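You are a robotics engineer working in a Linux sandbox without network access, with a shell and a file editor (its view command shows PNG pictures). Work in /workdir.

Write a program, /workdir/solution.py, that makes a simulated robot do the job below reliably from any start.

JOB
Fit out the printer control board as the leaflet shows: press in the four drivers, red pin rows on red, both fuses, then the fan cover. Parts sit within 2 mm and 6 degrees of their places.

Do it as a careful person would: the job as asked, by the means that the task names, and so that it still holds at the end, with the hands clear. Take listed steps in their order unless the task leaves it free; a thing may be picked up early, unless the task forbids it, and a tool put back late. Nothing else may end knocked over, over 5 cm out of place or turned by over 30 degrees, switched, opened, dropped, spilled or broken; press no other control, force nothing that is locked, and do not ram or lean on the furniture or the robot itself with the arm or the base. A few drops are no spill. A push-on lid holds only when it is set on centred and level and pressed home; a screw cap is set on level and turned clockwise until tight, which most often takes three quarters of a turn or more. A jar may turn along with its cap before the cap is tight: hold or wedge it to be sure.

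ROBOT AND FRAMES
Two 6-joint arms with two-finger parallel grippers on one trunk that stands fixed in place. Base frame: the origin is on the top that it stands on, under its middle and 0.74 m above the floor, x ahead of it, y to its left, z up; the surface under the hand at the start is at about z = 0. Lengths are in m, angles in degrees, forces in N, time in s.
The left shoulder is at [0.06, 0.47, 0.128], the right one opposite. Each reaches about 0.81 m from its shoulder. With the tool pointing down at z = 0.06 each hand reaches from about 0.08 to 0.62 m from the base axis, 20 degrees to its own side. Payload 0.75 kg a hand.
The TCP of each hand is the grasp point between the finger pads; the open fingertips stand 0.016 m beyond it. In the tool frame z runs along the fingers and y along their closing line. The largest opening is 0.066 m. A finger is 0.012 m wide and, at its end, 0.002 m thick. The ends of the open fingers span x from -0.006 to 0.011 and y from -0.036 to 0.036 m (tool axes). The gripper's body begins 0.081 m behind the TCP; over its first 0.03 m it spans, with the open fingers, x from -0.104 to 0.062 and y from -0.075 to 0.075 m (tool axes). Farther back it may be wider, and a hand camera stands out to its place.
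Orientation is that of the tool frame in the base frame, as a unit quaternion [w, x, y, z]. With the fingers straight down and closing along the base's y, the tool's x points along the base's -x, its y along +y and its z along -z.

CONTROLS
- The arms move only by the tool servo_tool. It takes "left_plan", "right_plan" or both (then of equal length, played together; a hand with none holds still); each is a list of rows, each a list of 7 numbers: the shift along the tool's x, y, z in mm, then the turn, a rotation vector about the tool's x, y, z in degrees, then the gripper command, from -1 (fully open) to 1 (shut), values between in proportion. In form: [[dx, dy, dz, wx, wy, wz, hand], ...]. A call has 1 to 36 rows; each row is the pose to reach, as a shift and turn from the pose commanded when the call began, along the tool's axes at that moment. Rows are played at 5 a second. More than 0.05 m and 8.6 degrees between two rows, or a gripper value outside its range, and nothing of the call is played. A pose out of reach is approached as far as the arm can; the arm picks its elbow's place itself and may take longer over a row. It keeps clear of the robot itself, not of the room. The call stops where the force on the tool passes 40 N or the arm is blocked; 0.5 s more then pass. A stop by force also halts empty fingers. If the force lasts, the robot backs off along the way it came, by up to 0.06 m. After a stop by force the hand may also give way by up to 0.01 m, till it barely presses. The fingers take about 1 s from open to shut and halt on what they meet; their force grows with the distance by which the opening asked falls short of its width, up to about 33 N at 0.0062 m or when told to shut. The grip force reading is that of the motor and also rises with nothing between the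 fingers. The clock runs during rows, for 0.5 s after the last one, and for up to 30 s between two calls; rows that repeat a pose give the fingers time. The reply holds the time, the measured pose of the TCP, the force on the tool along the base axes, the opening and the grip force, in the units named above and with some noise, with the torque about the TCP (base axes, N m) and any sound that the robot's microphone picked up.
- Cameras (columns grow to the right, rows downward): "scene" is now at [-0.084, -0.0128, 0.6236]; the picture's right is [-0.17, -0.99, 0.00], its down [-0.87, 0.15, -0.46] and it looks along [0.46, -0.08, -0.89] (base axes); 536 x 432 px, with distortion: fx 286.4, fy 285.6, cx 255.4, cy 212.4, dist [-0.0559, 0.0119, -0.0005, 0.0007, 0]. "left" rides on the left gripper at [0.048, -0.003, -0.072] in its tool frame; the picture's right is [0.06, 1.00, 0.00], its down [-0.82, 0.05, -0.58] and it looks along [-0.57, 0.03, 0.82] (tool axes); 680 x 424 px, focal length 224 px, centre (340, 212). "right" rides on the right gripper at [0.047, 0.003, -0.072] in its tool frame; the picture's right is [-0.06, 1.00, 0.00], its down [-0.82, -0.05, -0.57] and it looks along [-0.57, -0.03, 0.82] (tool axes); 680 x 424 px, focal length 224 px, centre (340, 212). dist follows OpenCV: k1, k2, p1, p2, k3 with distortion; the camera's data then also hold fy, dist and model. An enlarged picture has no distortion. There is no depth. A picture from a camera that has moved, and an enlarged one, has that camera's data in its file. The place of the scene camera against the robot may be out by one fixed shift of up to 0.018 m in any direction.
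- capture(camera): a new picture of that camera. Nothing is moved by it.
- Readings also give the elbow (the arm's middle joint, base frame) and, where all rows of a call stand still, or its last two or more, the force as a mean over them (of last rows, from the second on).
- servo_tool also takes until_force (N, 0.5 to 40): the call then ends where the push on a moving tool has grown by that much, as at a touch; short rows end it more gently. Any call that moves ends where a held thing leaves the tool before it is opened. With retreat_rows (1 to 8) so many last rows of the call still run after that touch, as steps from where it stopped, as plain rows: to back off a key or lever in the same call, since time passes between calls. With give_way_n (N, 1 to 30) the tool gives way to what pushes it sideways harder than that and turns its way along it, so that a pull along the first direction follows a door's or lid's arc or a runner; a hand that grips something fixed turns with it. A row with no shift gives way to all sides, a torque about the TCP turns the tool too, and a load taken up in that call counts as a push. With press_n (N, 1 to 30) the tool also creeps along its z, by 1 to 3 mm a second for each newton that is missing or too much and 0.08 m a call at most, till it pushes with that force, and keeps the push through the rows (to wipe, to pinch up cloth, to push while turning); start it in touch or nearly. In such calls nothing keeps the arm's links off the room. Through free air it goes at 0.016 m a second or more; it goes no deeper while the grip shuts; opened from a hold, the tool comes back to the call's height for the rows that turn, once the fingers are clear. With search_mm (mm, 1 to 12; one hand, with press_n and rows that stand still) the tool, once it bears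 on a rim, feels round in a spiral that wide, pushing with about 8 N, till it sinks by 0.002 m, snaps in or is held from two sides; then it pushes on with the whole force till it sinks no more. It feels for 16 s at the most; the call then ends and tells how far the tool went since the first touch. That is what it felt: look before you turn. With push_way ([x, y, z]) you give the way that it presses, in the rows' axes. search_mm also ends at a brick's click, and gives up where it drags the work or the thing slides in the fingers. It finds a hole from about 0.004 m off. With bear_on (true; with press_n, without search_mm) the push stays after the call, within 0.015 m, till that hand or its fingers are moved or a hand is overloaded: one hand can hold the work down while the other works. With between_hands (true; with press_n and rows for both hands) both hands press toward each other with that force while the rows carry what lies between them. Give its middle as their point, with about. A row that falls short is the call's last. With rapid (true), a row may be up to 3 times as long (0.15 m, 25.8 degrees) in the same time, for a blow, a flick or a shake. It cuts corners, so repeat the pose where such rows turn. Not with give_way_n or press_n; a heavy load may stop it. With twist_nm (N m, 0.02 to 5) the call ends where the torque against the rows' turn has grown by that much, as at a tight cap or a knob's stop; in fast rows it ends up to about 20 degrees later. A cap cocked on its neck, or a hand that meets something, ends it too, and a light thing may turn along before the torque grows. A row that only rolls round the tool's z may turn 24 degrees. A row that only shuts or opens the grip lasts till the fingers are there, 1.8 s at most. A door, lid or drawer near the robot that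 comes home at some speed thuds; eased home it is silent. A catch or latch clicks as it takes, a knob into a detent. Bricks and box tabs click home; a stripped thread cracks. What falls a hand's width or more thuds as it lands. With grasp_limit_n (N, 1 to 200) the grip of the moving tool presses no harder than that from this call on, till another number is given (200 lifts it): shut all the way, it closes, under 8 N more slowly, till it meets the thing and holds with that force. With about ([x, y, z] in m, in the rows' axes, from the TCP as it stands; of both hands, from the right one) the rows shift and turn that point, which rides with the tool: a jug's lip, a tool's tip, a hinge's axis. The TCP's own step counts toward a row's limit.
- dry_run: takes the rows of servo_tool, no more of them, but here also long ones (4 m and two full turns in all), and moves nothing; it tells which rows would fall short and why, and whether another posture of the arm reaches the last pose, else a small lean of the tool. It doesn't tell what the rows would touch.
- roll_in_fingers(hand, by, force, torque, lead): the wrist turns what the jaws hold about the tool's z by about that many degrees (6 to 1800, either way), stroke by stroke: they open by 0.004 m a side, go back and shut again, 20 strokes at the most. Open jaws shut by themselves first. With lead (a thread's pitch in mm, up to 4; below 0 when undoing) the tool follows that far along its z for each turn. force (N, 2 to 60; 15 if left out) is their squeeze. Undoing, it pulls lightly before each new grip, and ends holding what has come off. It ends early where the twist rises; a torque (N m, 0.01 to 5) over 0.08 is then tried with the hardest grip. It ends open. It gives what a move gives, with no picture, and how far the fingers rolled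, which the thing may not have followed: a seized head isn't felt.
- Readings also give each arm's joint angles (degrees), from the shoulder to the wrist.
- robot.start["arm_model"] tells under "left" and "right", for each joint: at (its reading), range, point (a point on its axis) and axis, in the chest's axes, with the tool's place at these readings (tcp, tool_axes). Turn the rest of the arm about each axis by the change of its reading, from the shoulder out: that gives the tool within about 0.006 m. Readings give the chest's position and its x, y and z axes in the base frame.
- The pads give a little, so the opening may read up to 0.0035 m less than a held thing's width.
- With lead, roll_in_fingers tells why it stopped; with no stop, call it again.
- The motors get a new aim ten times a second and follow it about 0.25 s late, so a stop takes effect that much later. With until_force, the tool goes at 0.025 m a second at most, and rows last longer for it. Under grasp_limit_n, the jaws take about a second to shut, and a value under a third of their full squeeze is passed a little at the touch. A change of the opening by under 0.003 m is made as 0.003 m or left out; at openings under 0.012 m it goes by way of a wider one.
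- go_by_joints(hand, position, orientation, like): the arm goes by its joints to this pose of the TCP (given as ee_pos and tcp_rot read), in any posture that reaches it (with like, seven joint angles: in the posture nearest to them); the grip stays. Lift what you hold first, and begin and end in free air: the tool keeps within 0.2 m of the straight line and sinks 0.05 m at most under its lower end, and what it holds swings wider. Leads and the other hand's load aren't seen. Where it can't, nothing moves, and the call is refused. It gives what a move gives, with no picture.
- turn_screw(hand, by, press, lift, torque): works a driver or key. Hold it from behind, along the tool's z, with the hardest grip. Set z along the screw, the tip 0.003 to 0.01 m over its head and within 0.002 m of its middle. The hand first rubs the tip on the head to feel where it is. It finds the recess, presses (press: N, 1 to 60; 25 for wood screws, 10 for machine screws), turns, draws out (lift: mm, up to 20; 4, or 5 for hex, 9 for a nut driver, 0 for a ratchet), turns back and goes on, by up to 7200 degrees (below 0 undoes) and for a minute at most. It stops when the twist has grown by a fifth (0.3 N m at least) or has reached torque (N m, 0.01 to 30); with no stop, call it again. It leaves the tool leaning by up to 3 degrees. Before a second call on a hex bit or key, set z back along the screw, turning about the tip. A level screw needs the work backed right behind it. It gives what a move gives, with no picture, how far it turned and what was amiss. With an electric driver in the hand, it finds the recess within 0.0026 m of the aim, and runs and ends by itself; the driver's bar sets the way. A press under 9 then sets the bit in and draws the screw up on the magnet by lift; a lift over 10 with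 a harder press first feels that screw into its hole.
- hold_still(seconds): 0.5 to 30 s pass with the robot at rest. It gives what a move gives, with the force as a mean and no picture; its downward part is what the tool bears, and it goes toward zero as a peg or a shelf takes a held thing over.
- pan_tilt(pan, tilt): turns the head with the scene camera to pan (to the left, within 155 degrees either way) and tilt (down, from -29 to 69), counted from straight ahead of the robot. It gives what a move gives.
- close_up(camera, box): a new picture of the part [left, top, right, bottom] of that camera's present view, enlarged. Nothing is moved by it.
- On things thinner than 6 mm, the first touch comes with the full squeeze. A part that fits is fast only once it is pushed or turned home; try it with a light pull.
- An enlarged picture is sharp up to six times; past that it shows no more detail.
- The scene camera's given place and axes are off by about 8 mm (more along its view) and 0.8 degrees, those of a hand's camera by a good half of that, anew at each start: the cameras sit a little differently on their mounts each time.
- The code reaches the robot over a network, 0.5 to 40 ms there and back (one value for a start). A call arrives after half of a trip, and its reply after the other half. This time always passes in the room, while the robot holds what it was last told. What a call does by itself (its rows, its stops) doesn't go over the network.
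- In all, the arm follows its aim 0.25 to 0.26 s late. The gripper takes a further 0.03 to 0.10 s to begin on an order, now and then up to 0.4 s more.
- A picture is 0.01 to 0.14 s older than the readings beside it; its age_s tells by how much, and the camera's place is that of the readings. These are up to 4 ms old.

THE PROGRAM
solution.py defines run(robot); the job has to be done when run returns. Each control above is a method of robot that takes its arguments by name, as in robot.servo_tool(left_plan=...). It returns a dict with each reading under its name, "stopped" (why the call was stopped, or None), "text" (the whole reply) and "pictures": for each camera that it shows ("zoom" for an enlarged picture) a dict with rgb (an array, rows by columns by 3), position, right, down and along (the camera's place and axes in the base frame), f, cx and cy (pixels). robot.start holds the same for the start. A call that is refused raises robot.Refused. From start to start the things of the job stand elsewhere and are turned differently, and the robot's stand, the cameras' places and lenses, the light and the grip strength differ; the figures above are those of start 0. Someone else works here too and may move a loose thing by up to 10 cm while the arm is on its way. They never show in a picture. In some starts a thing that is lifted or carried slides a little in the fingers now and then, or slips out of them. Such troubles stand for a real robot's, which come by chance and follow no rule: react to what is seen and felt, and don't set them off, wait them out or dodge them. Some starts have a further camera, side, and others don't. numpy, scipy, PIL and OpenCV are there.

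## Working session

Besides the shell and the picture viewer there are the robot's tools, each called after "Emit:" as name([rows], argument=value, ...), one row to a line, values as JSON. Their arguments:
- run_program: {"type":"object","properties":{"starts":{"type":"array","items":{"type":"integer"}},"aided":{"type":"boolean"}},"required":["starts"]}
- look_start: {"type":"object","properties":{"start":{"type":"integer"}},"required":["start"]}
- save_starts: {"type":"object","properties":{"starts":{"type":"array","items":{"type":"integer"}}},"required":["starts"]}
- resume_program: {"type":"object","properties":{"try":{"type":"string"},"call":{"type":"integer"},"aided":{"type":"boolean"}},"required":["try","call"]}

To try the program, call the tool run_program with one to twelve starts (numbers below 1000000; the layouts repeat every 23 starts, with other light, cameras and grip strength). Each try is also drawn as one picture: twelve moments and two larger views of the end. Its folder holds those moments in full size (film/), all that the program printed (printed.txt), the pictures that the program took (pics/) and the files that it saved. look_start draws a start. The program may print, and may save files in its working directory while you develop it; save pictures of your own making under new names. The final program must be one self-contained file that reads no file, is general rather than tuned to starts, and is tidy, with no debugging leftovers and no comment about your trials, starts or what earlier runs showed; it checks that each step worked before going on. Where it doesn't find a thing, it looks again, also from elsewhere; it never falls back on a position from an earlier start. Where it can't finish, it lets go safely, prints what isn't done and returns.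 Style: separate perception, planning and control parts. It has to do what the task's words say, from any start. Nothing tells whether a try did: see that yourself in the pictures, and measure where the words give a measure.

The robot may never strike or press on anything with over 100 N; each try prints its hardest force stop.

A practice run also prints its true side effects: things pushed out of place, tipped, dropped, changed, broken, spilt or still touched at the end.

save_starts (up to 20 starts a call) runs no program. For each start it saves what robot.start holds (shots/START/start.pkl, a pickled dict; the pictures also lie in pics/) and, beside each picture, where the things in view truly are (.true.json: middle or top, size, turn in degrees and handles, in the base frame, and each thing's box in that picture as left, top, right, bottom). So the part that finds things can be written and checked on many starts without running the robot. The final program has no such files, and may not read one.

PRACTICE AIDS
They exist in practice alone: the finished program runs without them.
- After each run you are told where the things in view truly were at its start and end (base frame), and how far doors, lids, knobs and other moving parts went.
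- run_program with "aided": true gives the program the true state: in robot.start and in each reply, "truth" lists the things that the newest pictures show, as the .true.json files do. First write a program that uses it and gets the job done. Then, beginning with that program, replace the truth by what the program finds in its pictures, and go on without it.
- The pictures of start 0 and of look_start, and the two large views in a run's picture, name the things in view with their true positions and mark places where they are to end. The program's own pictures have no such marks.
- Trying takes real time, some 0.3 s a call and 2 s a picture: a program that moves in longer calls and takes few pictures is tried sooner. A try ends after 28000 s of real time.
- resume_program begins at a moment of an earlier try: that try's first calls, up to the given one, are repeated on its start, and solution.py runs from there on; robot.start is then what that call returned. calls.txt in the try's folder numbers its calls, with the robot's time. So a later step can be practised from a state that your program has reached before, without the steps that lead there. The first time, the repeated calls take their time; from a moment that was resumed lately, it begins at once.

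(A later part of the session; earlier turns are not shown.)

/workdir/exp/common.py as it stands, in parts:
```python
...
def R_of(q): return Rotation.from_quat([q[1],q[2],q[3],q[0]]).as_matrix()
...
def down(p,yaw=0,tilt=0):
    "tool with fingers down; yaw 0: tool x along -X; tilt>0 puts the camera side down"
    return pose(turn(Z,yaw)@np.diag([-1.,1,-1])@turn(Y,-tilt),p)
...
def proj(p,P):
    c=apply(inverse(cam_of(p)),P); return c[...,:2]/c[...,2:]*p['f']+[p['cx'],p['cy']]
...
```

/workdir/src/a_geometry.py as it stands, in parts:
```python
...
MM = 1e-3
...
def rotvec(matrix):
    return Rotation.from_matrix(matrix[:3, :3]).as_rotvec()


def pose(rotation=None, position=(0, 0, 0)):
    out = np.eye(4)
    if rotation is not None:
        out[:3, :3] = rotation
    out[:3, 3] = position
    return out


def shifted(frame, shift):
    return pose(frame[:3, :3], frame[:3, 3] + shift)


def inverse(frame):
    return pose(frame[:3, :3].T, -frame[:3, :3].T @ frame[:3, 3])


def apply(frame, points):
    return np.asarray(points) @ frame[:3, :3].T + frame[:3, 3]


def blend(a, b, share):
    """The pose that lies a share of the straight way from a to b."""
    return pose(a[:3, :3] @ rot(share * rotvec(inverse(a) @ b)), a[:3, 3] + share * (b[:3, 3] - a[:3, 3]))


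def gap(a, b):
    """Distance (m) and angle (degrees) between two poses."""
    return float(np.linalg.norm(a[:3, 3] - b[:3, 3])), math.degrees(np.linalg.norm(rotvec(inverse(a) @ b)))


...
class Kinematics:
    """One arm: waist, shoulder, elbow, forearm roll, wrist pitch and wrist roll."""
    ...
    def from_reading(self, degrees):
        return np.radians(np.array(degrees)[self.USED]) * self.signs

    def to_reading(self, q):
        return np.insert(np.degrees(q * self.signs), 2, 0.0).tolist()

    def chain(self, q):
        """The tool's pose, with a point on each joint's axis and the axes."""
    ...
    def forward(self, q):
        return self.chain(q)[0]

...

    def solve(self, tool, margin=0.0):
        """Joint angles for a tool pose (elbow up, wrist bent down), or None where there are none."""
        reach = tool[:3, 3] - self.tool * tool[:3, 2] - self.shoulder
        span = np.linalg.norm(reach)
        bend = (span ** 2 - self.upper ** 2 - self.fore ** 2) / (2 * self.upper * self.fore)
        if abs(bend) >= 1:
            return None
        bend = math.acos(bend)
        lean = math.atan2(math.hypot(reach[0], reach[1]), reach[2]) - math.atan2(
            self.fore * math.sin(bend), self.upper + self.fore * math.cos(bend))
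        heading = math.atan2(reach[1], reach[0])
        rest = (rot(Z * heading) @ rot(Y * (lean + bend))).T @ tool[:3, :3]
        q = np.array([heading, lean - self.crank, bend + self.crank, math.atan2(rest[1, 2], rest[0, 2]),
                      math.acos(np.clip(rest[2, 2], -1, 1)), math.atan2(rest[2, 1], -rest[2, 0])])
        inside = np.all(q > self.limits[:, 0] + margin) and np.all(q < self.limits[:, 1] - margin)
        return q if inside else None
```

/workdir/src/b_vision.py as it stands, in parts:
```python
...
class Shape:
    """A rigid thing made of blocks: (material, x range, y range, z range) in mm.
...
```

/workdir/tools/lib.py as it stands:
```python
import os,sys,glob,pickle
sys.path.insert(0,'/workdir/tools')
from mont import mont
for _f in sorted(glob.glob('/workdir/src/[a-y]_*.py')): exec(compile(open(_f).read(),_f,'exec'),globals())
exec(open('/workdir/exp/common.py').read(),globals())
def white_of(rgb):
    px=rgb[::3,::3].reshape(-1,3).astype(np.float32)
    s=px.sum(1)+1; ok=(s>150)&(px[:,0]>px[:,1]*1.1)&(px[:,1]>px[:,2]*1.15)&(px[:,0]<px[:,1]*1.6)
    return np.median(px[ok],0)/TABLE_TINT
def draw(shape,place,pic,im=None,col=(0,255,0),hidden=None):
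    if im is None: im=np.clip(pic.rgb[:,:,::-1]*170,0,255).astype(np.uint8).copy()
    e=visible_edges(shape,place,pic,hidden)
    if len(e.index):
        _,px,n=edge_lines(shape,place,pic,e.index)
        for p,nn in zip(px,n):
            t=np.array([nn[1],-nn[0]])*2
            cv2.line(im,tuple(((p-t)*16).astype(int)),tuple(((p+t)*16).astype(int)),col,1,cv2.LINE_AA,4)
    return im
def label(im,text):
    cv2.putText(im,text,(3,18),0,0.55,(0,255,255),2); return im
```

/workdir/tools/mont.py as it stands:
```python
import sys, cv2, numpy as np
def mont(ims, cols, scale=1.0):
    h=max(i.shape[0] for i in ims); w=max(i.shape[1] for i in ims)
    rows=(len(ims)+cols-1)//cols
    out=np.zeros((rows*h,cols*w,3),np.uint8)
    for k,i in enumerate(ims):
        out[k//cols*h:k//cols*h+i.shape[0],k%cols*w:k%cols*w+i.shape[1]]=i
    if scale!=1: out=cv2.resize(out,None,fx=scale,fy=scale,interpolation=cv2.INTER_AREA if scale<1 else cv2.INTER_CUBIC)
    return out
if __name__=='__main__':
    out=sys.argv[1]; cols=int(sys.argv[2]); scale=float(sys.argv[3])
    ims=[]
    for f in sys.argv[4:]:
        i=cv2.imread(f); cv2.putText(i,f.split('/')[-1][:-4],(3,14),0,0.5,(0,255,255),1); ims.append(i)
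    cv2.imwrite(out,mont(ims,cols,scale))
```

Emit:
run_program(starts=[0])

```text
start 0: the program ran to its end; ended at 20 s after 19 calls; force stops 0; side effects: none; picture: runs/015_start0/film.png
truly, at the start (base frame, m): white motor driver middle [0.406, -0.221, 0.008], turned -156.0 degrees; white motor driver middle [0.138, -0.162, 0.008], turned -119.0 degrees; purple motor driver middle [0.329, -0.172, 0.008], turned 161.0 degrees; green motor driver middle [0.407, -0.117, 0.008], turned -51.0 degrees; red blade fuse middle [0.395, -0.186, 0.002], turned -135.0 degrees; blue blade fuse middle [0.292, 0.098, 0.002], turned -90.0 degrees; fan cover middle [0.246, 0.178, 0.024], turned 178.0 degrees; control board leaflet middle [0.598, -0.006, 0.133], turned -86.0 degrees; yellow air duct middle [0.364, 0.231, 0.011], turned -90.0 degrees; green air duct middle [0.42, 0.241, 0.011], turned -90.0 degrees; fuse holder middle [0.235, -0.198, 0.006], turned -90.0 degrees; fan shroud middle [0.39, 0.31, 0.023], turned -90.0 degrees; carriage front plate middle [0.27, 0.325, 0.014], turned -90.0 degrees; hot end middle [0.403, 0.375, 0.011], turned -90.0 degrees
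truly, at the end (base frame, m): white motor driver middle [0.406, -0.221, 0.008], turned -156.0 degrees; white motor driver middle [0.138, -0.162, 0.008], turned -119.0 degrees; purple motor driver middle [0.329, -0.172, 0.008], turned 161.0 degrees; green motor driver middle [0.407, -0.117, 0.008], turned -51.0 degrees; red blade fuse middle [0.395, -0.186, 0.002], turned -135.0 degrees; blue blade fuse middle [0.292, 0.098, 0.002], turned -90.0 degrees; fan cover middle [0.246, 0.178, 0.024], turned 178.0 degrees; fuse holder middle [0.235, -0.198, 0.006], turned -90.0 degrees; green air duct middle [0.42, 0.241, 0.011], turned -90.0 degrees; carriage front plate middle [0.27, 0.325, 0.014], turned -90.0 degrees; fan shroud middle [0.39, 0.31, 0.023], turned -90.0 degrees; wheel spacer middle [0.217, 0.449, 0.005], turned 90.0 degrees; control board leaflet middle [0.598, -0.006, 0.133], turned -86.0 degrees; hot end clamp middle [0.425, 0.44, 0.013], turned -90.0 degrees; wheel spacer middle [0.217, 0.493, 0.005], turned 90.0 degrees; carriage back plate middle [0.31, 0.515, 0.027], turned -90.0 degrees
```

```bash
cd /workdir; cat > /tmp/t.py <<'E'
exec(open('/workdir/tools/lib.py').read())
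log=pickle.load(open(sorted(glob.glob('runs/*/log.pkl'))[-1],'rb'))
ims=[]
for i,l in enumerate(log):
    im=np.clip((l['zoom']['rgb'][:,:,::-1]/255.)**0.55*255,0,255).astype(np.uint8).copy()
    ax=X if i==0 else Y
    for a in range(-100,101,20):
        for z in range(-220,21,20):
            uv=proj(l['zoom'],apply(l['tool'],(ax*a+Z*z)*MM))
            cv2.circle(im,tuple((uv*16).astype(int)),24,(0,0,255) if a==0 or z%100==0 else (0,255,0),-1,cv2.LINE_AA,4)
    ims.append(im[::-1,::-1])
cv2.imwrite('v/a.png',mont(ims,2,1))
E
python3 /tmp/t.py
```

```text
(no output)
```

View /workdir/v/a.png

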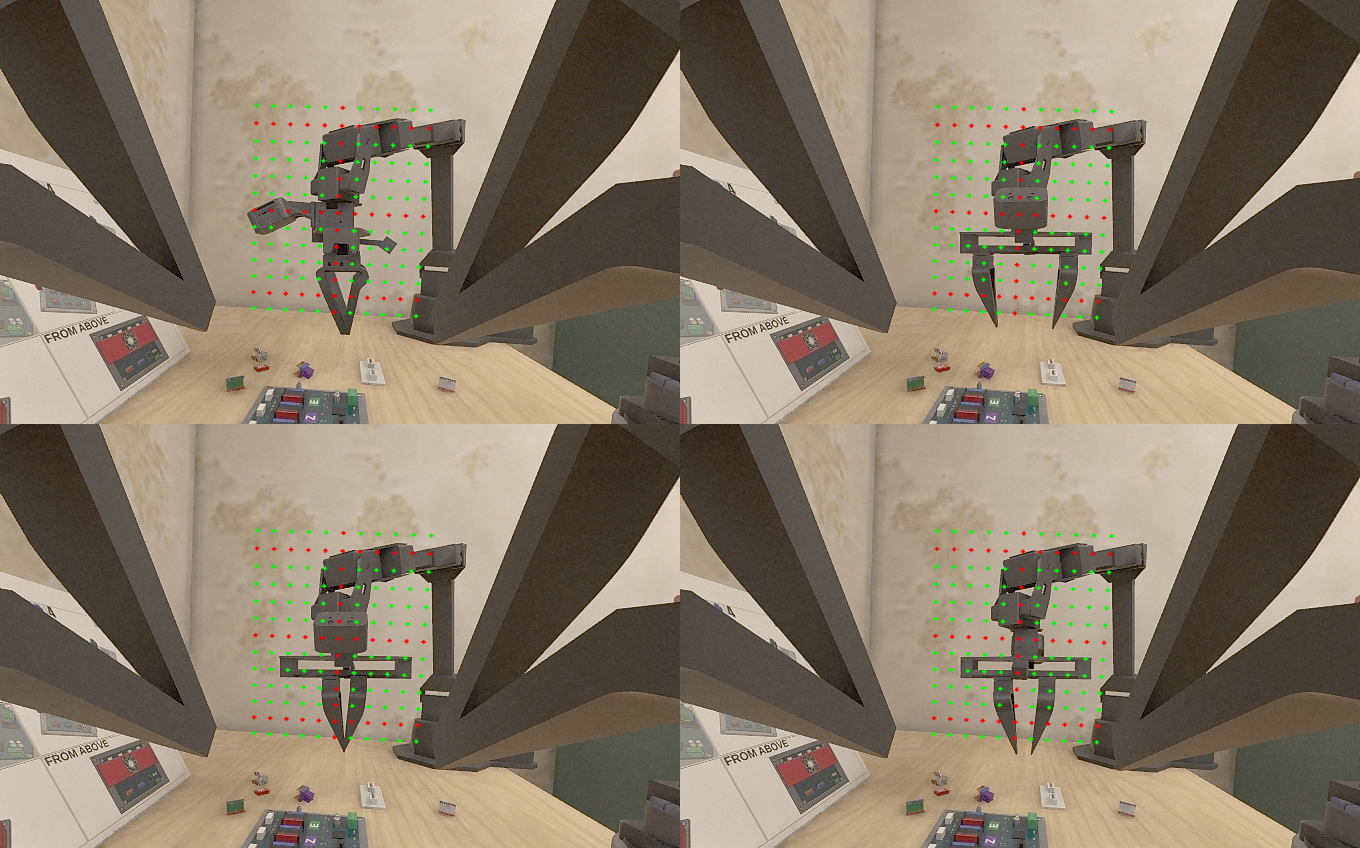

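```bash
cd /workdir; cat > src/c_models.py <<'E'


# ======================================================================================
# Perception: what the things look like (mm)
# ======================================================================================

def span(middle, half):
    return middle - half, middle + half


def finger_blocks(opening, grown=0.0):
    """The two fingers in the tool frame."""
    half, g = opening / MM / 2, grown
    blocks = []
    for s in (-1, 1):
        tip, knuckle, root = ((s * (half - g), s * (half + thick + g)) for thick in (0.64, 17.3, 22.0))
        blocks.append(("finger", (-0.5 - g, 9.35 + g), tip, (16 + g, -24), (-7.5 - g, 17.7 + g), knuckle))
        blocks.append(("finger?", (-7.5 - g, 17.7 + g), knuckle, (-24, -56), (-14 - g, 25 + g), root))
    return blocks


def driver_blocks(colour):
    """Pin rows along x, the red one at +y; z = 0 is where the headers sit on the socket."""
    length = span(0, 10.17)
    blocks = [(colour, length, span(0, 7.6), (2.5, 4.07)), (colour, span(0, 7.0), span(0, 4.8), (4.07, 16.0))]
    for stripe, s in (("red", 1), ("blue", -1)):
        blocks += [(stripe, length, (s * 5.2, s * 7.6), heights) for heights in ((0, 2.5), (4.07, 5.3))]
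        blocks += [("gold", span((i - 3.5) * 2.54, 0.45), span(s * 6.35, 0.45), (-6.0, 0)) for i in range(8)]
    return blocks


def fuse_blocks(colour):
    """Blades side by side along y; z = 0 is where the body sits on the socket."""
    blocks = [(colour, span(0, 2.0), span(0, 9.0), (0, 10.25)), (colour, span(0, 2.55), span(0, 9.55), (10.25, 12.2))]
    for s in (1, -1):
        blocks.append(("metal", span(0, 0.45), (s * 1.95, s * 7.25), (-5.25, 0)))
        blocks.append(("metal", span(0, 0.45), (s * 1.95, s * 7.25), (-5.25, -6.5), span(0, 0.2), (s * 2.65, s * 6.55)))
    return blocks


def cover_blocks():
    """A bridge along y with the fan on top; z = 0 is the underside of its feet."""
    width = span(0, 24.0)
    blocks = [("red", width, span(0, 88.0), (44, 48)), ("dark", span(0, 20), span(0, 20), (48, 58))]
    for y in (-83, 83):
        blocks += [("red", width, span(y, 5.0), (16, 44)), ("red", width, span(y, 6.5), (0, 16))]
    return blocks


DRIVER_SOCKETS = [(18.0, y, 19.1) for y in (48, 16, -16, -48)]
FUSE_SOCKETS = [(-34.0, y, 19.0) for y in (45, 5)]
COVER_SEAT = (18.0, 0.0, 3.5)


def board_blocks():
    """The origin is on the table under the middle of the base plate; the fuse sockets are toward -x."""
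    pcb = 10.6
    blocks = [("metal", span(0, 61.7), span(0, 93.7), (0, 3.5)), ("dark", span(0, 51.8), span(0, 74.75), (9.0, pcb)),
              ("green", (-49.9, -40.1), (-64.0, -46.1), (pcb, 21.3)), ("dark?", span(-28, 4), (-64, -47), (pcb, 22))]
    for (x, y, top), label in zip(DRIVER_SOCKETS, ("white", "white", "purple", "green")):
        blocks += [(label, (-9.6, 1.6), span(y, 9.1), (pcb, pcb + 0.02)),
                   ("white", (42.15, 48.05), span(y, 6.2), (pcb, 17.3)),
                   ("dark?", span(x, 12.4), span(y, 7.24), (pcb, top - 1.3))]
        for stripe, s in (("red", 1), ("blue", -1)):
            rail = (y + s * 7.25, y + s * 9.9)
            blocks += [(stripe, span(x, 10.1), rail, (top - 1.2, top), span(x, 10.1), (y + s * 8.0, y + s * 9.9)),
                       (stripe + "?", span(x, 10.1), rail, (pcb, top - 1.2)),
                       ("dark?", (x + s * 10.1, x + s * 12.4), span(y, 9.9), (pcb, top))]
    blocks += [("dark", span(x, 4.1), span(y, 10.85), (pcb, top)) for x, y, top in FUSE_SOCKETS]
    return blocks + [("metal?", span(COVER_SEAT[0], 3), span(y, 3), (3.5, 15.8)) for y in (-83, 83)]


BOARD = Shape(board_blocks(), 3.0)
E
cat > src/h_control.py <<'E'


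# ======================================================================================
# Control: moves of a soft arm with friction in its joints
# ======================================================================================

class Interrupted(Exception):
    """A step did not go as planned; the job looks again and plans anew."""


def quaternion(frame):
    return np.roll(Rotation.from_matrix(frame[:3, :3]).as_quat(), 1).tolist()


class Arm:
    """One arm and its gripper. Poses are true ones: the joint readings with their calibrated offsets."""

    STIFFNESS = np.array([43.0, 265.0, 227.0, 14.0, 37.0, 10.0])      # N m per radian
    JITTER = np.radians([0.06, 0.08, 0.11, 0.11, 0.13, 0.13])         # scatter of a joint after a move
    WIDEST = 66 * MM

    def __init__(self, robot, side):
        self.robot, self.side = robot, side
        self.outward = 1 if side == "left" else -1
        self.kinematics = Kinematics(robot.start["arm_model"][side], np.array(robot.start["chest position"]))
        self.offsets = np.zeros(6)
        self.bias = np.zeros((2, 6))
        self.command = -1.0
        self.aim = None
        self.take(robot.start)

    def take(self, reply):
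        """Keeps the readings of a reply."""
        self.reply = reply
        w, x, y, z = reply[self.side + "_tcp_rot"]
        self.read_tool = pose(Rotation.from_quat([x, y, z, w]).as_matrix(), reply[self.side + "_ee_pos"])
        self.q = self.kinematics.refine(self.kinematics.from_reading(reply[self.side + "_joint angles"]),
                                        self.read_tool)
        self.opening = reply[self.side + "_opening"]
        self.force = np.array(reply[self.side + "_wrist_force"])

    @property
    def tool(self):
        return self.kinematics.forward(self.q + self.offsets)

    def joints_for(self, tool):
        q = self.kinematics.solve(tool)
        if q is None:
            raise Interrupted("a pose is out of reach")
        return q - self.offsets

    def lag(self, q, directions):
        """How far each joint comes to rest from its aim after moving in a direction (0: at ease, mid-band)."""
        tool, points, axes = self.kinematics.chain(q)
        load = sum(np.sum(np.cross(point - points, -weight * Z) * axes, 1) * (np.arange(6) < joints)
                   for point, weight, joints in ((points[2], 8.6, 2), (points[3], 8.2, 3), (tool[:3, 3], 4.2, 6)))
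        middle = np.array([0.02, 0.15, 0.30, 0.0, 0.05, 0.0]) + load * [0, 0.16, 0, 0.45, 0.4, 0]
        half = np.array([0.18, 0.70, 0.45, 0.21, 0.30, 0.15]) + np.abs(load) * [0, 0.07, 0, 0, 0, 0]
        learnt = np.where(directions > 0, self.bias[0], np.where(directions < 0, self.bias[1], self.bias.mean(0)))
        return np.radians(middle - directions * half) + learnt

    def learn(self, target, directions, gain=0.35):
        miss = np.clip(self.q - target, -0.006, 0.006)
        self.bias = np.clip(self.bias + gain * miss * [directions > 0, directions < 0], -0.012, 0.012)

    def synchronise(self):
        """Makes the commanded pose known again. The hand has to be in free air."""
        aim = self.q - self.lag(self.q, np.zeros(6))
        tool = self.kinematics.forward(aim)
        self.take(self.robot.go_by_joints(hand=self.side, position=tool[:3, 3].tolist(), orientation=quaternion(tool),
                                          like=self.kinematics.to_reading(aim)))
        self.aim = aim

    def servo(self, rows):
        self.take(self.robot.servo_tool(**{self.side + "_plan": rows}))
        return self.reply["stopped"]

    def play(self, aims):
        """Sends joint aims as rows, with rows put in between where they lie too far apart."""
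        if self.aim is None:
            self.synchronise()
        dense = [self.aim]
        for aim in aims:
            distance, angle = gap(self.kinematics.forward(dense[-1]), self.kinematics.forward(aim))
            count = int(max(distance / 0.04, angle / 7.5, np.abs(aim - dense[-1]).max() / 0.16)) + 1
            dense += list(np.linspace(dense[-1], aim, count + 1)[1:])
        for first in range(1, len(dense), 36):
            origin = inverse(self.kinematics.forward(self.aim))
            steps = [origin @ self.kinematics.forward(aim) for aim in dense[first:first + 36]]
            stopped = self.servo([[*(step[:3, 3] / MM).tolist(), *np.degrees(rotvec(step)).tolist(), self.command]
                                  for step in steps])
            self.aim = dense[first + len(steps) - 1]
            if stopped:
                self.recover()
                raise Interrupted(f"the {self.side} arm stopped: {stopped}")

    def recover(self):
        """After a stop, rises clear of what was touched."""
        up = self.read_tool[2, :3]
        for _ in range(3):
            height = self.read_tool[2, 3]
            self.servo([[*(up * rise).tolist(), 0, 0, 0, self.command] for rise in (10, 20, 35, 50)])
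            if self.read_tool[2, 3] > height + 15 * MM:
                break
        self.aim = None
        self.synchronise()

    def follow(self, targets):
        """Goes through joint targets, with each joint's aim led by its friction."""
        aims, resting, directions = [], self.q, np.zeros(6)
        for target in targets:
            driven = np.abs(target - resting) > 0.7 * self.JITTER
            directions = np.where(driven, np.sign(target - resting), directions)
            if not aims:
                aims.append(resting - self.lag(resting, 0.8 * directions))
            resting = np.where(driven, target, resting)
            aims.append(resting - self.lag(resting, directions))
        self.play(aims + aims[-1:])
        self.learn(resting, directions, 0.2)

    def line(self, goal, step=8 * MM):
        start = self.tool
        distance, angle = gap(start, goal)
        count = int(max(distance / step, angle / 5)) + 1
        self.follow([self.joints_for(blend(start, goal, (i + 1) / count)) for i in range(count)])

    def settle(self, goal, point, tolerance=(0.35 * MM, 0.35 * MM, 0.5 * MM, 0.4), tries=8):
        """Nudges as few joints as will do until a point (tool frame) and the tool's turn are as at the goal.

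        tolerance holds the misses allowed along x, y and z (m) and in the turn (degrees).
        """
        weights = 1 / np.array([*tolerance[:3]] + [math.radians(tolerance[3])] * 3)
        for remaining in range(tries, -1, -1):
            tool, points, axes = self.kinematics.chain(self.q + self.offsets)
            spot = apply(tool, point)
            miss = weights * np.concatenate([apply(goal, point) - spot, rotvec(goal @ inverse(tool))])
            if np.abs(miss).max() < 1 or not remaining:
                return float(np.abs(miss).max())
            jacobian = weights[:, None] * np.vstack([np.cross(axes, spot - points).T, axes.T])
            scatter = np.sum((jacobian * self.JITTER) ** 2, axis=0)
            choices = []
            for used in list(itertools.product((0, 1), repeat=6))[1:]:
                change = np.linalg.lstsq(jacobian * used, miss, rcond=1e-6)[0] * used
                choices.append((np.sum((jacobian @ change - miss) ** 2) + 0.5 * scatter @ used, change))
            change = min(choices, key=lambda choice: choice[0])[1]
            target, directions = self.q + change, np.sign(change)
            self.play([target - self.lag(target, directions) - 0.4 * directions * self.JITTER])
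            self.learn(target - 0.4 * directions * self.JITTER, directions)

    def relax(self):
        """Puts each joint's aim where the joint neither creeps nor is easily jogged."""
        self.play([self.q - self.lag(self.q, np.zeros(6))])

    def grip(self, opening):
        """Opens the fingers to a width; 0 shuts them with the full squeeze."""
        self.relax()
        self.command = float(np.clip(1 - 2 * opening / self.WIDEST, -1, 1))
        self.play([self.aim, self.aim])

    def lean(self, q, point, force, rows=3):
        """Aims so that, resting at q, a point of the tool bears down with a force."""
        tool, points, axes = self.kinematics.chain(q + self.offsets)
        torques = np.cross(axes, apply(tool, point) - points) @ (-force * Z)
        aim = q + torques / self.STIFFNESS - self.lag(q, np.clip(torques / self.STIFFNESS / 0.004, -1, 1))
        self.play(list(np.linspace(self.aim, aim, rows + 1)[1:]))
E
python3 - <<'E'
s=open('/workdir/src/a_geometry.py').read()
s=s.replace('''    def solve(self, tool, margin=0.0):''','''    def refine(self, q, tool):
        """The joint angles near q that give a tool pose."""
        now = self.forward(q)
        miss = np.concatenate([tool[:3, 3] - now[:3, 3], rotvec(tool @ inverse(now))])
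        weights = np.array([12.0, 12.0, 12.0, 1.0, 1.0, 1.0])
        jacobian = self.jacobian(q) * weights[:, None]
        return q + np.linalg.solve(jacobian.T @ jacobian + np.eye(6), jacobian.T @ (weights * miss))

    def solve(self, tool, margin=0.0):''')
open('/workdir/src/a_geometry.py','w').write(s)
E
cat > exp/settle.py <<'E'
def run(robot):
    rng=np.random.default_rng(2)
    A={s:Arm(robot,s) for s in('left','right')}
    for a in A.values(): a.follow([a.joints_for(down([0.25,a.outward*0.36,0.25]))])
    P=np.array([0.004,0,0.02])
    for a in A.values():
        for tilt,yaw in ((0,0),(-48,-90*a.outward),(-45,0),(0,90)):
            T=down([0.32,0,0.10],yaw,tilt)
            a.follow([a.joints_for(shifted(T,Z*0.04))])
            def err(G): return (apply(a.tool,P)-apply(G,P))*1000
            for i in range(3):
                G=shifted(T,np.r_[rng.uniform(-.002,.002,2),0])
                a.line(G); e0=err(G); t=a.reply['t']
                m=a.settle(G,P); n=(a.reply['t']-t)/0.71; e1=err(G)
                G2=shifted(G,-Z*0.003); a.line(G2,2*MM); e2=err(G2)
                G3=shifted(G,-Z*0.008); a.line(G3,2*MM); e3=err(G3)
                a.grip(0.02); e4=err(G3)-e3; a.grip(0.04); e5=err(G3)-e3
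                G4=shifted(G,Z*0.015); a.line(G4,4*MM)
                print(a.side,tilt,yaw,'line',e0,'settle',round(n),round(m,1),'d3',e2,'d8',e3,'grip',e4,e5,'up',err(G4))
            print(np.degrees(a.bias).round(2).tolist(),a.opening)
        a.follow([a.joints_for(down([0.25,a.outward*0.36,0.25]))])
E
cat src/a_geometry.py src/h_control.py exp/common.py exp/settle.py > solution.py
```

```text
(no output)
```

Emit:
run_program(starts=[0])

```text
start 0: the program crashed; ended at 50 s after 41 calls; force stops 0; side effects: none; picture: runs/016_start0/film.png
truly, at the start (base frame, m): white motor driver middle [0.406, -0.221, 0.008], turned -156.0 degrees; white motor driver middle [0.138, -0.162, 0.008], turned -119.0 degrees; purple motor driver middle [0.329, -0.172, 0.008], turned 161.0 degrees; green motor driver middle [0.407, -0.117, 0.008], turned -51.0 degrees; red blade fuse middle [0.395, -0.186, 0.002], turned -135.0 degrees; blue blade fuse middle [0.292, 0.098, 0.002], turned -90.0 degrees; fan cover middle [0.246, 0.178, 0.024], turned 178.0 degrees; control board leaflet middle [0.598, -0.006, 0.133], turned -86.0 degrees; yellow air duct middle [0.364, 0.231, 0.011], turned -90.0 degrees; green air duct middle [0.42, 0.241, 0.011], turned -90.0 degrees; fuse holder middle [0.235, -0.198, 0.006], turned -90.0 degrees; fan shroud middle [0.39, 0.31, 0.023], turned -90.0 degrees; carriage front plate middle [0.27, 0.325, 0.014], turned -90.0 degrees; hot end middle [0.403, 0.375, 0.011], turned -90.0 degrees
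truly, at the end (base frame, m): white motor driver middle [0.406, -0.221, 0.008], turned -156.0 degrees; white motor driver middle [0.138, -0.162, 0.008], turned -119.0 degrees; purple motor driver middle [0.329, -0.172, 0.008], turned 161.0 degrees; green motor driver middle [0.407, -0.117, 0.008], turned -51.0 degrees; red blade fuse middle [0.395, -0.186, 0.002], turned -135.0 degrees; blue blade fuse middle [0.292, 0.098, 0.002], turned -90.0 degrees; fan cover middle [0.246, 0.178, 0.024], turned 178.0 degrees; fuse holder middle [0.235, -0.198, 0.006], turned -90.0 degrees; yellow air duct middle [0.364, 0.231, 0.011], turned -90.0 degrees; control board leaflet middle [0.598, -0.006, 0.133], turned -86.0 degrees; green air duct middle [0.42, 0.241, 0.011], turned -90.0 degrees; fan shroud middle [0.39, 0.31, 0.023], turned -90.0 degrees; carriage front plate middle [0.27, 0.325, 0.014], turned -90.0 degrees; hot end middle [0.403, 0.375, 0.011], turned -90.0 degrees
left 0 0 line [-1.18 -0.32 -1.26] settle 3 0.8 d3 [-0.66  0.86 -2.28] d8 [ 0.37 -0.81 -1.8 ] grip [-0.43 -0.11  0.19] [-0.52 -0.25  0.4 ] up [-0.49 -0.77 -1.1 ]
left 0 0 line [ 0.46  0.12 -1.3 ] settle 9 1.9 d3 [ 0.47 -0.39  0.59] d8 [ 0.07  0.64 -2.51] grip [ 0.34 -0.12 -0.3 ] [ 0.15 -0.13 -0.29] up [-0.65  0.22 -0.88]
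left 0 0 line [-0.58 -0.41  0.71] settle 1 1.0 d3 [-0.42 -0.51  0.61] d8 [ 0.04  0.52 -0.89] grip [-0.21 -0.1   0.  ] [0.21 0.45 0.19] up [-0.12 -0.77  2.7 ]
[[0.06, -0.03, 0.33, 0.08, 0.1, 0.05], [-0.07, 0.02, -0.13, -0.06, -0.29, 0.01]] 0.04
Traceback (most recent call last):
  File "solution.py", line 371, in run
    a.follow([a.joints_for(shifted(T,Z*0.04))])
              ~~~~~~~~~~~~^^^^^^^^^^^^^^^^^^^
  File "solution.py", line 202, in joints_for
    raise Interrupted("a pose is out of reach")
<run_path>.Interrupted: a pose is out of reach
```

```bash
cd /workdir; head -14 $(ls -d runs/* | tail -1)/printed.txt
```

```text
left 0 0 line [-1.18 -0.32 -1.26] settle 3 0.8 d3 [-0.66  0.86 -2.28] d8 [ 0.37 -0.81 -1.8 ] grip [-0.43 -0.11  0.19] [-0.52 -0.25  0.4 ] up [-0.49 -0.77 -1.1 ]
left 0 0 line [ 0.46  0.12 -1.3 ] settle 9 1.9 d3 [ 0.47 -0.39  0.59] d8 [ 0.07  0.64 -2.51] grip [ 0.34 -0.12 -0.3 ] [ 0.15 -0.13 -0.29] up [-0.65  0.22 -0.88]
left 0 0 line [-0.58 -0.41  0.71] settle 1 1.0 d3 [-0.42 -0.51  0.61] d8 [ 0.04  0.52 -0.89] grip [-0.21 -0.1   0.  ] [0.21 0.45 0.19] up [-0.12 -0.77  2.7 ]
[[0.06, -0.03, 0.33, 0.08, 0.1, 0.05], [-0.07, 0.02, -0.13, -0.06, -0.29, 0.01]] 0.04
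Traceback (most recent call last):
  File "solution.py", line 371, in run
    a.follow([a.joints_for(shifted(T,Z*0.04))])
              ~~~~~~~~~~~~^^^^^^^^^^^^^^^^^^^
  File "solution.py", line 202, in joints_for
    raise Interrupted("a pose is out of reach")
```

```bash
cd /workdir; cat > exp/noise.py <<'E'
def run(robot):
    A={s:Arm(robot,s) for s in('left','right')}
    for a in A.values(): a.follow([a.joints_for(down([0.25,a.outward*0.36,0.25]))])
    a=A['right']; k=a.kinematics
    q0=a.joints_for(down([0.33,-0.12,0.2],0,10)); d=np.radians([0.6,0.6,-0.6,0.6,0.6,0.6])
    def row(q): s=inverse(k.forward(a.aim))@k.forward(q); return [*(s[:3,3]*1000),*np.degrees(rotvec(s)),-1]
    log={}
    for mode in ('one','five','rest','until','jump','rapid','press'):
        a.synchronise(); a.play([q0-5*d,q0]); out=[]
        for i in range(16):
            q=q0+(i+1)*d
            if mode=='jump':
                T=k.forward(q); a.take(robot.go_by_joints(hand='right',position=T[:3,3].tolist(),orientation=quaternion(T),like=k.to_reading(q)))
            else:
                rows=[row(x) for x in np.linspace(a.aim,q,6)[1:]] if mode=='five' else [row(q)]*(5 if mode=='rest' else 1)
                a.take(robot.servo_tool(right_plan=rows,**{'until':dict(until_force=30),'rapid':dict(rapid=True),'press':dict(give_way_n=30)}.get(mode,{})))
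            a.aim=q; out.append(np.degrees(a.q-q))
        out=np.array(out); log[mode]=out
        r=out-np.polyval(np.polyfit(np.arange(16),out,1),np.arange(16)[:,None])
        print(mode,'mean',out.mean(0),'sd',r.std(0),'ac',(r[1:]*r[:-1]).mean(0)/r.var(0),a.reply['stopped'])
    pickle.dump(log,open('log.pkl','wb'))
E
cat src/a_geometry.py src/h_control.py exp/common.py exp/noise.py > solution.py
```

```text
(no output)
```

Emit:
run_program(starts=[0])

```text
start 0: the program ran to its end; ended at 130 s after 130 calls; force stops 0; side effects: none; picture: runs/017_start0/film.png
truly, at the start (base frame, m): white motor driver middle [0.406, -0.221, 0.008], turned -156.0 degrees; white motor driver middle [0.138, -0.162, 0.008], turned -119.0 degrees; purple motor driver middle [0.329, -0.172, 0.008], turned 161.0 degrees; green motor driver middle [0.407, -0.117, 0.008], turned -51.0 degrees; red blade fuse middle [0.395, -0.186, 0.002], turned -135.0 degrees; blue blade fuse middle [0.292, 0.098, 0.002], turned -90.0 degrees; fan cover middle [0.246, 0.178, 0.024], turned 178.0 degrees; control board leaflet middle [0.598, -0.006, 0.133], turned -86.0 degrees; yellow air duct middle [0.364, 0.231, 0.011], turned -90.0 degrees; green air duct middle [0.42, 0.241, 0.011], turned -90.0 degrees; fuse holder middle [0.235, -0.198, 0.006], turned -90.0 degrees; fan shroud middle [0.39, 0.31, 0.023], turned -90.0 degrees; carriage front plate middle [0.27, 0.325, 0.014], turned -90.0 degrees; hot end middle [0.403, 0.375, 0.011], turned -90.0 degrees
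truly, at the end (base frame, m): white motor driver middle [0.406, -0.221, 0.008], turned -156.0 degrees; white motor driver middle [0.138, -0.162, 0.008], turned -119.0 degrees; purple motor driver middle [0.329, -0.172, 0.008], turned 161.0 degrees; green motor driver middle [0.407, -0.117, 0.008], turned -51.0 degrees; red blade fuse middle [0.395, -0.186, 0.002], turned -135.0 degrees; blue blade fuse middle [0.292, 0.098, 0.002], turned -90.0 degrees; fan cover middle [0.246, 0.178, 0.024], turned 178.0 degrees; fuse holder middle [0.235, -0.198, 0.006], turned -90.0 degrees; carriage front plate middle [0.27, 0.325, 0.014], turned -90.0 degrees; wheel spacer middle [0.217, 0.449, 0.005], turned 90.0 degrees; fan shroud middle [0.39, 0.31, 0.023], turned -90.0 degrees; wheel spacer middle [0.217, 0.493, 0.005], turned 90.0 degrees; hot end middle [0.403, 0.375, 0.011], turned -90.0 degrees; carriage back plate middle [0.31, 0.515, 0.027], turned -90.0 degrees; yellow air duct middle [0.364, 0.231, 0.011], turned -90.0 degrees; wheel spacer middle [0.217, 0.537, 0.005], turned 90.0 degrees
one mean [-0.14  0.28  0.82 -0.12 -0.2  -0.17] sd [0.05 0.13 0.18 0.08 0.16 0.15] ac [ 0.12  0.56  0.47 -0.02  0.31  0.05] None
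five mean [-0.12  0.23  0.89 -0.2  -0.29 -0.05] sd [0.07 0.07 0.13 0.14 0.11 0.15] ac [-0.41 -0.09  0.02 -0.57  0.14 -0.11] None
rest mean [-0.14  0.34  0.77 -0.18 -0.22 -0.15] sd [0.06 0.08 0.11 0.05 0.1  0.12] ac [-0.31  0.14 -0.1   0.29 -0.02  0.27] None
until mean [-0.14  0.32  0.75 -0.18 -0.19 -0.19] sd [0.09 0.13 0.19 0.12 0.14 0.15] ac [-0.09  0.53  0.61  0.04  0.16  0.41] None
jump mean [-0.18  0.21  0.89 -0.11 -0.23 -0.17] sd [0.06 0.1  0.15 0.09 0.16 0.16] ac [ 0.15 -0.26 -0.22  0.13 -0.34  0.36] None
rapid mean [-0.18  0.2   0.97 -0.03 -0.27 -0.1 ] sd [0.06 0.1  0.21 0.05 0.22 0.17] ac [0.41 0.11 0.39 0.38 0.39 0.62] None
press mean [-0.23  0.21  0.94 -0.08 -0.29 -0.21] sd [0.04 0.1  0.15 0.06 0.16 0.13] ac [0.31 0.39 0.33 0.33 0.23 0.11] None
```

```bash
cd /workdir; python3 -c "
import pickle,glob,numpy as np
np.set_printoptions(precision=2,suppress=True,linewidth=200)
l=pickle.load(open(sorted(glob.glob('runs/*/log.pkl'))[-1],'rb'))
for m in ('one','five','jump'): print(m); print(l[m].T)
a=np.vstack([v-v.mean(0) for v in l.values()]); print(np.corrcoef(a.T))
"
```

```text
one
[[-0.23 -0.22 -0.09 -0.12 -0.26 -0.18 -0.24 -0.15 -0.17 -0.11 -0.08 -0.08 -0.13 -0.15 -0.08  0.  ]
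 [ 0.34  0.17  0.21  0.35  0.26  0.33  0.42  0.42  0.39  0.43  0.38  0.35  0.31  0.1   0.13 -0.11]
 [ 0.53  0.68  0.79  0.74  0.76  0.82  0.52  0.6   0.7   0.63  0.62  0.92  0.97  1.21  1.08  1.48]
 [-0.03  0.14 -0.19 -0.05  0.05  0.05 -0.04 -0.07 -0.04 -0.16 -0.27 -0.25 -0.26 -0.23 -0.25 -0.35]
 [ 0.23 -0.12 -0.21 -0.2  -0.38 -0.41  0.02 -0.07 -0.15 -0.09  0.   -0.29 -0.27 -0.32 -0.36 -0.6 ]
 [-0.29 -0.32 -0.17 -0.28 -0.6  -0.11 -0.33 -0.32 -0.3  -0.33  0.14  0.13  0.04 -0.04 -0.01  0.13]]
five
[[-0.2  -0.22 -0.04 -0.16 -0.06 -0.14 -0.11 -0.24 -0.01 -0.16  0.02 -0.1  -0.07 -0.18 -0.14 -0.14]
 [ 0.21  0.2   0.36  0.17  0.22  0.2   0.3   0.21  0.33  0.13  0.14  0.19  0.18  0.34  0.32  0.23]
 [ 1.03  0.89  0.74  1.11  0.97  0.99  0.89  0.71  0.77  1.04  0.98  0.88  0.9   0.57  0.74  0.97]
 [-0.02 -0.18 -0.25 -0.18 -0.17 -0.07 -0.2   0.08 -0.38  0.1  -0.46 -0.29 -0.33 -0.22 -0.29 -0.35]
 [-0.37 -0.37 -0.07 -0.3  -0.3  -0.41 -0.47 -0.26 -0.23 -0.28 -0.37 -0.26 -0.17 -0.13 -0.27 -0.44]
 [-0.24 -0.34  0.01 -0.13 -0.13 -0.19 -0.2  -0.46  0.22  0.01  0.19  0.12  0.12  0.06  0.07  0.07]]
jump
[[-0.2  -0.25 -0.29 -0.14 -0.06 -0.23 -0.2  -0.24 -0.21 -0.25 -0.17 -0.19 -0.19 -0.09 -0.11 -0.14]
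 [ 0.33  0.02  0.25  0.28  0.09  0.27  0.47  0.12  0.15  0.15  0.26  0.18  0.19  0.12  0.2   0.31]
 [ 0.66  1.08  0.85  0.77  1.05  0.8   0.53  0.98  0.92  1.03  0.79  0.91  1.04  1.09  0.94  0.8 ]
 [-0.08  0.12  0.07 -0.06 -0.27 -0.04 -0.09  0.04 -0.02 -0.08 -0.16 -0.18 -0.21 -0.27 -0.32 -0.16]
 [ 0.08 -0.41 -0.21  0.04 -0.35 -0.17  0.15 -0.41 -0.34 -0.36 -0.23 -0.27 -0.29 -0.37 -0.4  -0.17]
 [-0.26 -0.26 -0.43 -0.04 -0.01 -0.3  -0.32 -0.41 -0.36 -0.45  0.05  0.02  0.01  0.04  0.04  0.02]]
[[ 1.   -0.01  0.11 -0.67 -0.05  0.61]
 [-0.01  1.   -0.86 -0.08  0.72 -0.12]
 [ 0.11 -0.86  1.    0.01 -0.82  0.22]
 [-0.67 -0.08  0.01  1.   -0.06 -0.59]
 [-0.05  0.72 -0.82 -0.06  1.   -0.14]
 [ 0.61 -0.12  0.22 -0.59 -0.14  1.  ]]
```

```bash
cd /workdir; cat > /tmp/t.py <<'E'
exec(open('/workdir/tools/lib.py').read())
st=pickle.load(open('shots/0/start.pkl','rb'))
def load(k,q):
    tool, points, axes = k.chain(q)
    return sum(np.sum(np.cross(point - points, -weight * Z) * axes, 1) * (np.arange(6) < joints) for point, weight, joints in ((points[2], 8.6, 2), (points[3], 8.2, 3), (tool[:3, 3], 4.2, 6)))
G=[];LAG=[];DQ=[];DA=[];TAU=[];ID=[];Q=[]
for n,run in enumerate(('runs/011_start0','runs/011_start5')):
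  log=pickle.load(open(run+'/log.pkl','rb'))
  for side in ('left','right'):
    k=Kinematics(st['arm_model'][side],np.array([0,0,0.128]))
    D=[(q,k.refine(k.from_reading(r[side+'_joint angles']),pose(R_of(r[side+'_tcp_rot']),r[side+'_ee_pos'])),np.r_[r[side+'_wrist_force'],r[side+'_torque']]) for s,q,r in log if s==side]
    aim=np.array([d[0] for d in D]); q=np.array([d[1] for d in D]); Q.append(q)
    G.append([load(k,x) for x in q]); LAG.append(np.degrees(q-aim)); DQ.append(np.degrees(np.diff(q,axis=0,prepend=q[:1]))); DA.append(np.degrees(np.diff(aim,axis=0,prepend=aim[:1])))
    TAU.append([k.jacobian(d[1]).T@d[2] for d in D]); ID+=[2*n+(side=='right')]*len(D)
G,LAG,DQ,DA,TAU,Q=map(np.vstack,(G,LAG,DQ,DA,TAU,Q)); ID=np.array(ID)
for j in range(6):
    m=(np.abs(DQ[:,j])>0.6)&(np.abs(DA[:,j])<3); d=np.sign(DQ[m,j]); g=G[m,j]
    A=np.column_stack([np.ones(m.sum()),g,-d,-d*np.abs(g)]); c=np.linalg.lstsq(A,LAG[m,j],rcond=1e-6)[0]; r=LAG[m,j]-A@c
    print(j,c,'res',r.std().round(3),'g',g.min().round(2),g.max().round(2),'by run centre',np.array([r[ID[m]==i].mean() for i in range(4)]),'half',np.array([-(r*d)[ID[m]==i].mean() for i in range(4)]))
    if j in(1,2):
        for lo,hi in zip(np.quantile(Q[m,2],[0,.2,.4,.6,.8]),np.quantile(Q[m,2],[.2,.4,.6,.8,1])):
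            s=(Q[m,2]>=lo)&(Q[m,2]<=hi); print('   elbow',np.degrees([lo,hi]).round(),g[s].mean().round(2),'up',LAG[m,j][s&(d>0)].mean().round(2),'down',LAG[m,j][s&(d<0)].mean().round(2))
E
python3 /tmp/t.py
```

```text
0 [0.02 0.   0.19 0.  ] res 0.133 g 0.0 0.0 by run centre [ 0.01  0.01  0.01 -0.03] half [ 0.03 -0.03  0.02 -0.02]
1 [0.15 0.16 0.77 0.06] res 0.207 g 1.69 9.26 by run centre [ 0.01  0.04  0.02 -0.07] half [ 0.07 -0.1   0.01  0.03]
   elbow [28. 81.] 8.54 up 0.31 down 2.79
   elbow [81. 97.] 6.43 up -0.07 down 2.38
   elbow [ 97. 109.] 4.81 up -0.09 down 1.92
   elbow [109. 118.] 4.4 up -0.2 down 1.84
   elbow [118. 131.] 3.23 up -0.17 down 1.67
2 [ 0.28  0.01  0.77 -0.09] res 0.334 g 3.11 3.92 by run centre [ 0.05 -0.15  0.04  0.05] half [-0.03  0.08 -0.02 -0.01]
   elbow [28. 80.] 3.6 up -0.15 down 0.68
   elbow [80. 97.] 3.4 up -0.24 down 0.86
   elbow [ 97. 110.] 3.56 up -0.2 down 0.83
   elbow [110. 118.] 3.59 up 0.0 down 0.84
   elbow [118. 131.] 3.54 up -0.09 down 0.76
3 [-0.04  0.52  0.2   0.1 ] res 0.156 g -0.43 0.5 by run centre [ 0.02 -0.02  0.   -0.01] half [-0.  0.  0. -0.]
4 [ 0.05  0.09  0.34 -0.04] res 0.236 g -0.44 0.47 by run centre [-0.03  0.07 -0.02 -0.02] half [ 0.02  0.   -0.03  0.01]
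5 [ 0.01 -0.    0.16  0.  ] res 0.232 g -0.0 0.0 by run centre [ 0.05 -0.04  0.05 -0.07] half [ 0.02 -0.02  0.01 -0.01]
```

```bash
cd /workdir; python3 - <<'E'
s=open('/workdir/src/h_control.py').read()
a=s.index('    def settle(self'); b=s.index('    def relax(self')
s=s[:a]+'''    def swung(self, q, point, height):
        """These joint angles with the shoulder turned so that a point of the tool is at a height."""
        for _ in range(2):
            spot = apply(self.kinematics.forward(q + self.offsets), point)
            q = q + self.SHOULDER * (spot[2] - height) / np.linalg.norm((spot - self.kinematics.shoulder)[:2])
        return q

    def nudge(self, target, extra=0.0):
        """Drives only the joints whose target differs from their angle; the rest are left at ease."""
        directions = np.sign(target - self.q)
        self.play([target - self.lag(target, directions) + directions * extra])
        self.learn(target + directions * extra, directions)

    def hover(self, goal, point, rise, step=8 * MM):
        """Goes straight to where a swing of the shoulder alone lowers a point of the tool by rise to the goal."""
        q = self.swung(self.joints_for(goal), point, apply(goal, point)[2] + rise)
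        self.line(self.kinematics.forward(q + self.offsets), step)

    def line_up(self, goal, point, tolerance, turn_tolerance=0.6, tries=7):
        """From a hover, nudges as few joints as will do until that swing would meet the goal. Returns the miss.

        Every move scatters a little, while a joint that is left at ease stays where it is.
        """
        wanted = apply(goal, point)
        weights = 1 / np.array([tolerance] * 3 + [math.radians(turn_tolerance)] * 3)
        extra = -0.6 * self.JITTER
        for remaining in range(tries, -1, -1):
            tool, points, axes = self.kinematics.chain(self.swung(self.q, point, wanted[2]) + self.offsets)
            spot = apply(tool, point)
            miss = weights * np.concatenate([wanted - spot, rotvec(goal @ inverse(tool))])
            if max(np.linalg.norm(miss[:3]), np.abs(miss[3:]).max()) < 1 or not remaining:
                return float(np.linalg.norm(wanted - spot))
            jacobian = weights[:, None] * np.vstack([np.cross(axes, spot - points).T, axes.T])
            scatter = np.sum((jacobian * self.JITTER) ** 2, axis=0) * (1 - self.SHOULDER)
            choices = []
            for chosen in list(itertools.product((0, 1), repeat=5))[1:]:
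                used = np.insert(chosen, 1, 1)
                change = np.linalg.lstsq(jacobian * used, miss, rcond=1e-6)[0] * used
                choices.append((np.sum((jacobian @ change - miss) ** 2) + 0.4 * scatter @ used, change))
            before = self.q
            target = before + min(choices, key=lambda choice: choice[0])[1] * (1 - self.SHOULDER)
            if apply(self.kinematics.forward(target + self.offsets), point)[2] < wanted[2] + 0.5 * MM:
                target = self.swung(target, point, wanted[2] + 2 * MM)
            self.nudge(target, extra)
            stuck = np.abs(self.q - before) < 0.4 * np.abs(target - before)
            extra = np.where(stuck, extra + 0.5 * self.JITTER, -0.6 * self.JITTER)

    def sink(self, point, height):
        """Lowers a point of the tool to a height with the shoulder alone."""
        target = self.swung(self.q, point, height)
        if target[1] > self.q[1]:
            aim = target - self.lag(target, self.SHOULDER)
            start = aim - (target - self.q)
            self.play([start, (start + aim) / 2, aim] if target[1] - self.q[1] > 0.008 else [aim])

'''+s[b:]
s=s.replace('''        middle = np.array([0.02, 0.15, 0.30, 0.0, 0.05, 0.0]) + load * [0, 0.16, 0, 0.45, 0.4, 0]
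        half = np.array([0.18, 0.70, 0.45, 0.21, 0.30, 0.15]) + np.abs(load) * [0, 0.07, 0, 0, 0, 0]''','''        middle = np.array([0.02, 0.15, 0.32, -0.02, 0.05, 0.0]) + load * [0, 0.16, 0, 0.5, 0.2, 0]
        half = np.array([0.17, 0.77, 0.50, 0.21, 0.32, 0.16]) + np.abs(load) * [0, 0.06, 0, 0, 0, 0]''')
s=s.replace('''    def learn(self, target, directions, gain=0.35):
        miss = np.clip(self.q - target, -0.006, 0.006)
        self.bias = np.clip(self.bias + gain * miss * [directions > 0, directions < 0], -0.012, 0.012)''','''    def learn(self, target, directions):
        """Slowly adapts the friction model to joints that came to rest near a target."""
        miss = np.clip(self.q - target, -0.004, 0.004)
        self.bias = np.clip(self.bias + 0.08 * miss * [directions > 0, directions < 0], -0.012, 0.012)''')
s=s.replace("self.learn(resting, directions, 0.2)","self.learn(resting, directions)")
s=s.replace("    WIDEST = 66 * MM\n","    SHOULDER = np.array([0, 1, 0, 0, 0, 0])\n    WIDEST = 66 * MM\n")
s=s.replace("[0.06, 0.08, 0.11, 0.11, 0.13, 0.13]","[0.06, 0.10, 0.15, 0.09, 0.15, 0.13]")
s=s.replace("        self.learn(target + directions * extra, directions)\n","")
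open('/workdir/src/h_control.py','w').write(s)
E
cat > exp/settle.py <<'E'
def run(robot):
    rng=np.random.default_rng(2)
    A={s:Arm(robot,s) for s in('left','right')}
    for a in A.values(): a.follow([a.joints_for(down([0.25,a.outward*0.36,0.25]))])
    P=np.array([0.004,0,0.02]); E=[]
    for a in A.values():
        for tilt,yaw in ((0,0),(-48,90*a.outward),(-45,180),(0,90)):
            T=down([0.30,0,0.10],yaw,tilt)
            a.follow([a.joints_for(shifted(T,Z*0.04))])
            def err(G): return (apply(a.tool,P)-apply(G,P))*1000
            for i in range(3):
                G=shifted(T,np.r_[rng.uniform(-.002,.002,2),0])
                a.hover(G,P,4*MM); e0=err(G); t=a.reply['t']
                m=a.line_up(G,P,0.3*MM); n=(a.reply['t']-t)/0.71; e1=err(G)
                a.sink(P,apply(G,P)[2]); e2=err(G); E.append(np.r_[e2,n])
                a.grip(0.02); e4=err(G)-e2; a.grip(0.04); e5=err(G)-e2
                G4=shifted(G,Z*0.015); a.line(G4,4*MM)
                print(a.side[0],tilt,yaw,'hov',e0,'n',round(n),round(m*1000,2),'sunk',e2,'grip',e4,e5,'up',err(G4))
        print(np.degrees(a.bias).round(2).tolist(),a.opening)
        a.follow([a.joints_for(down([0.25,a.outward*0.36,0.25]))])
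    print(np.mean(E,0),np.std(E,0))
E
cat src/a_geometry.py src/h_control.py exp/common.py exp/settle.py > solution.py
```

```text
(no output)
```

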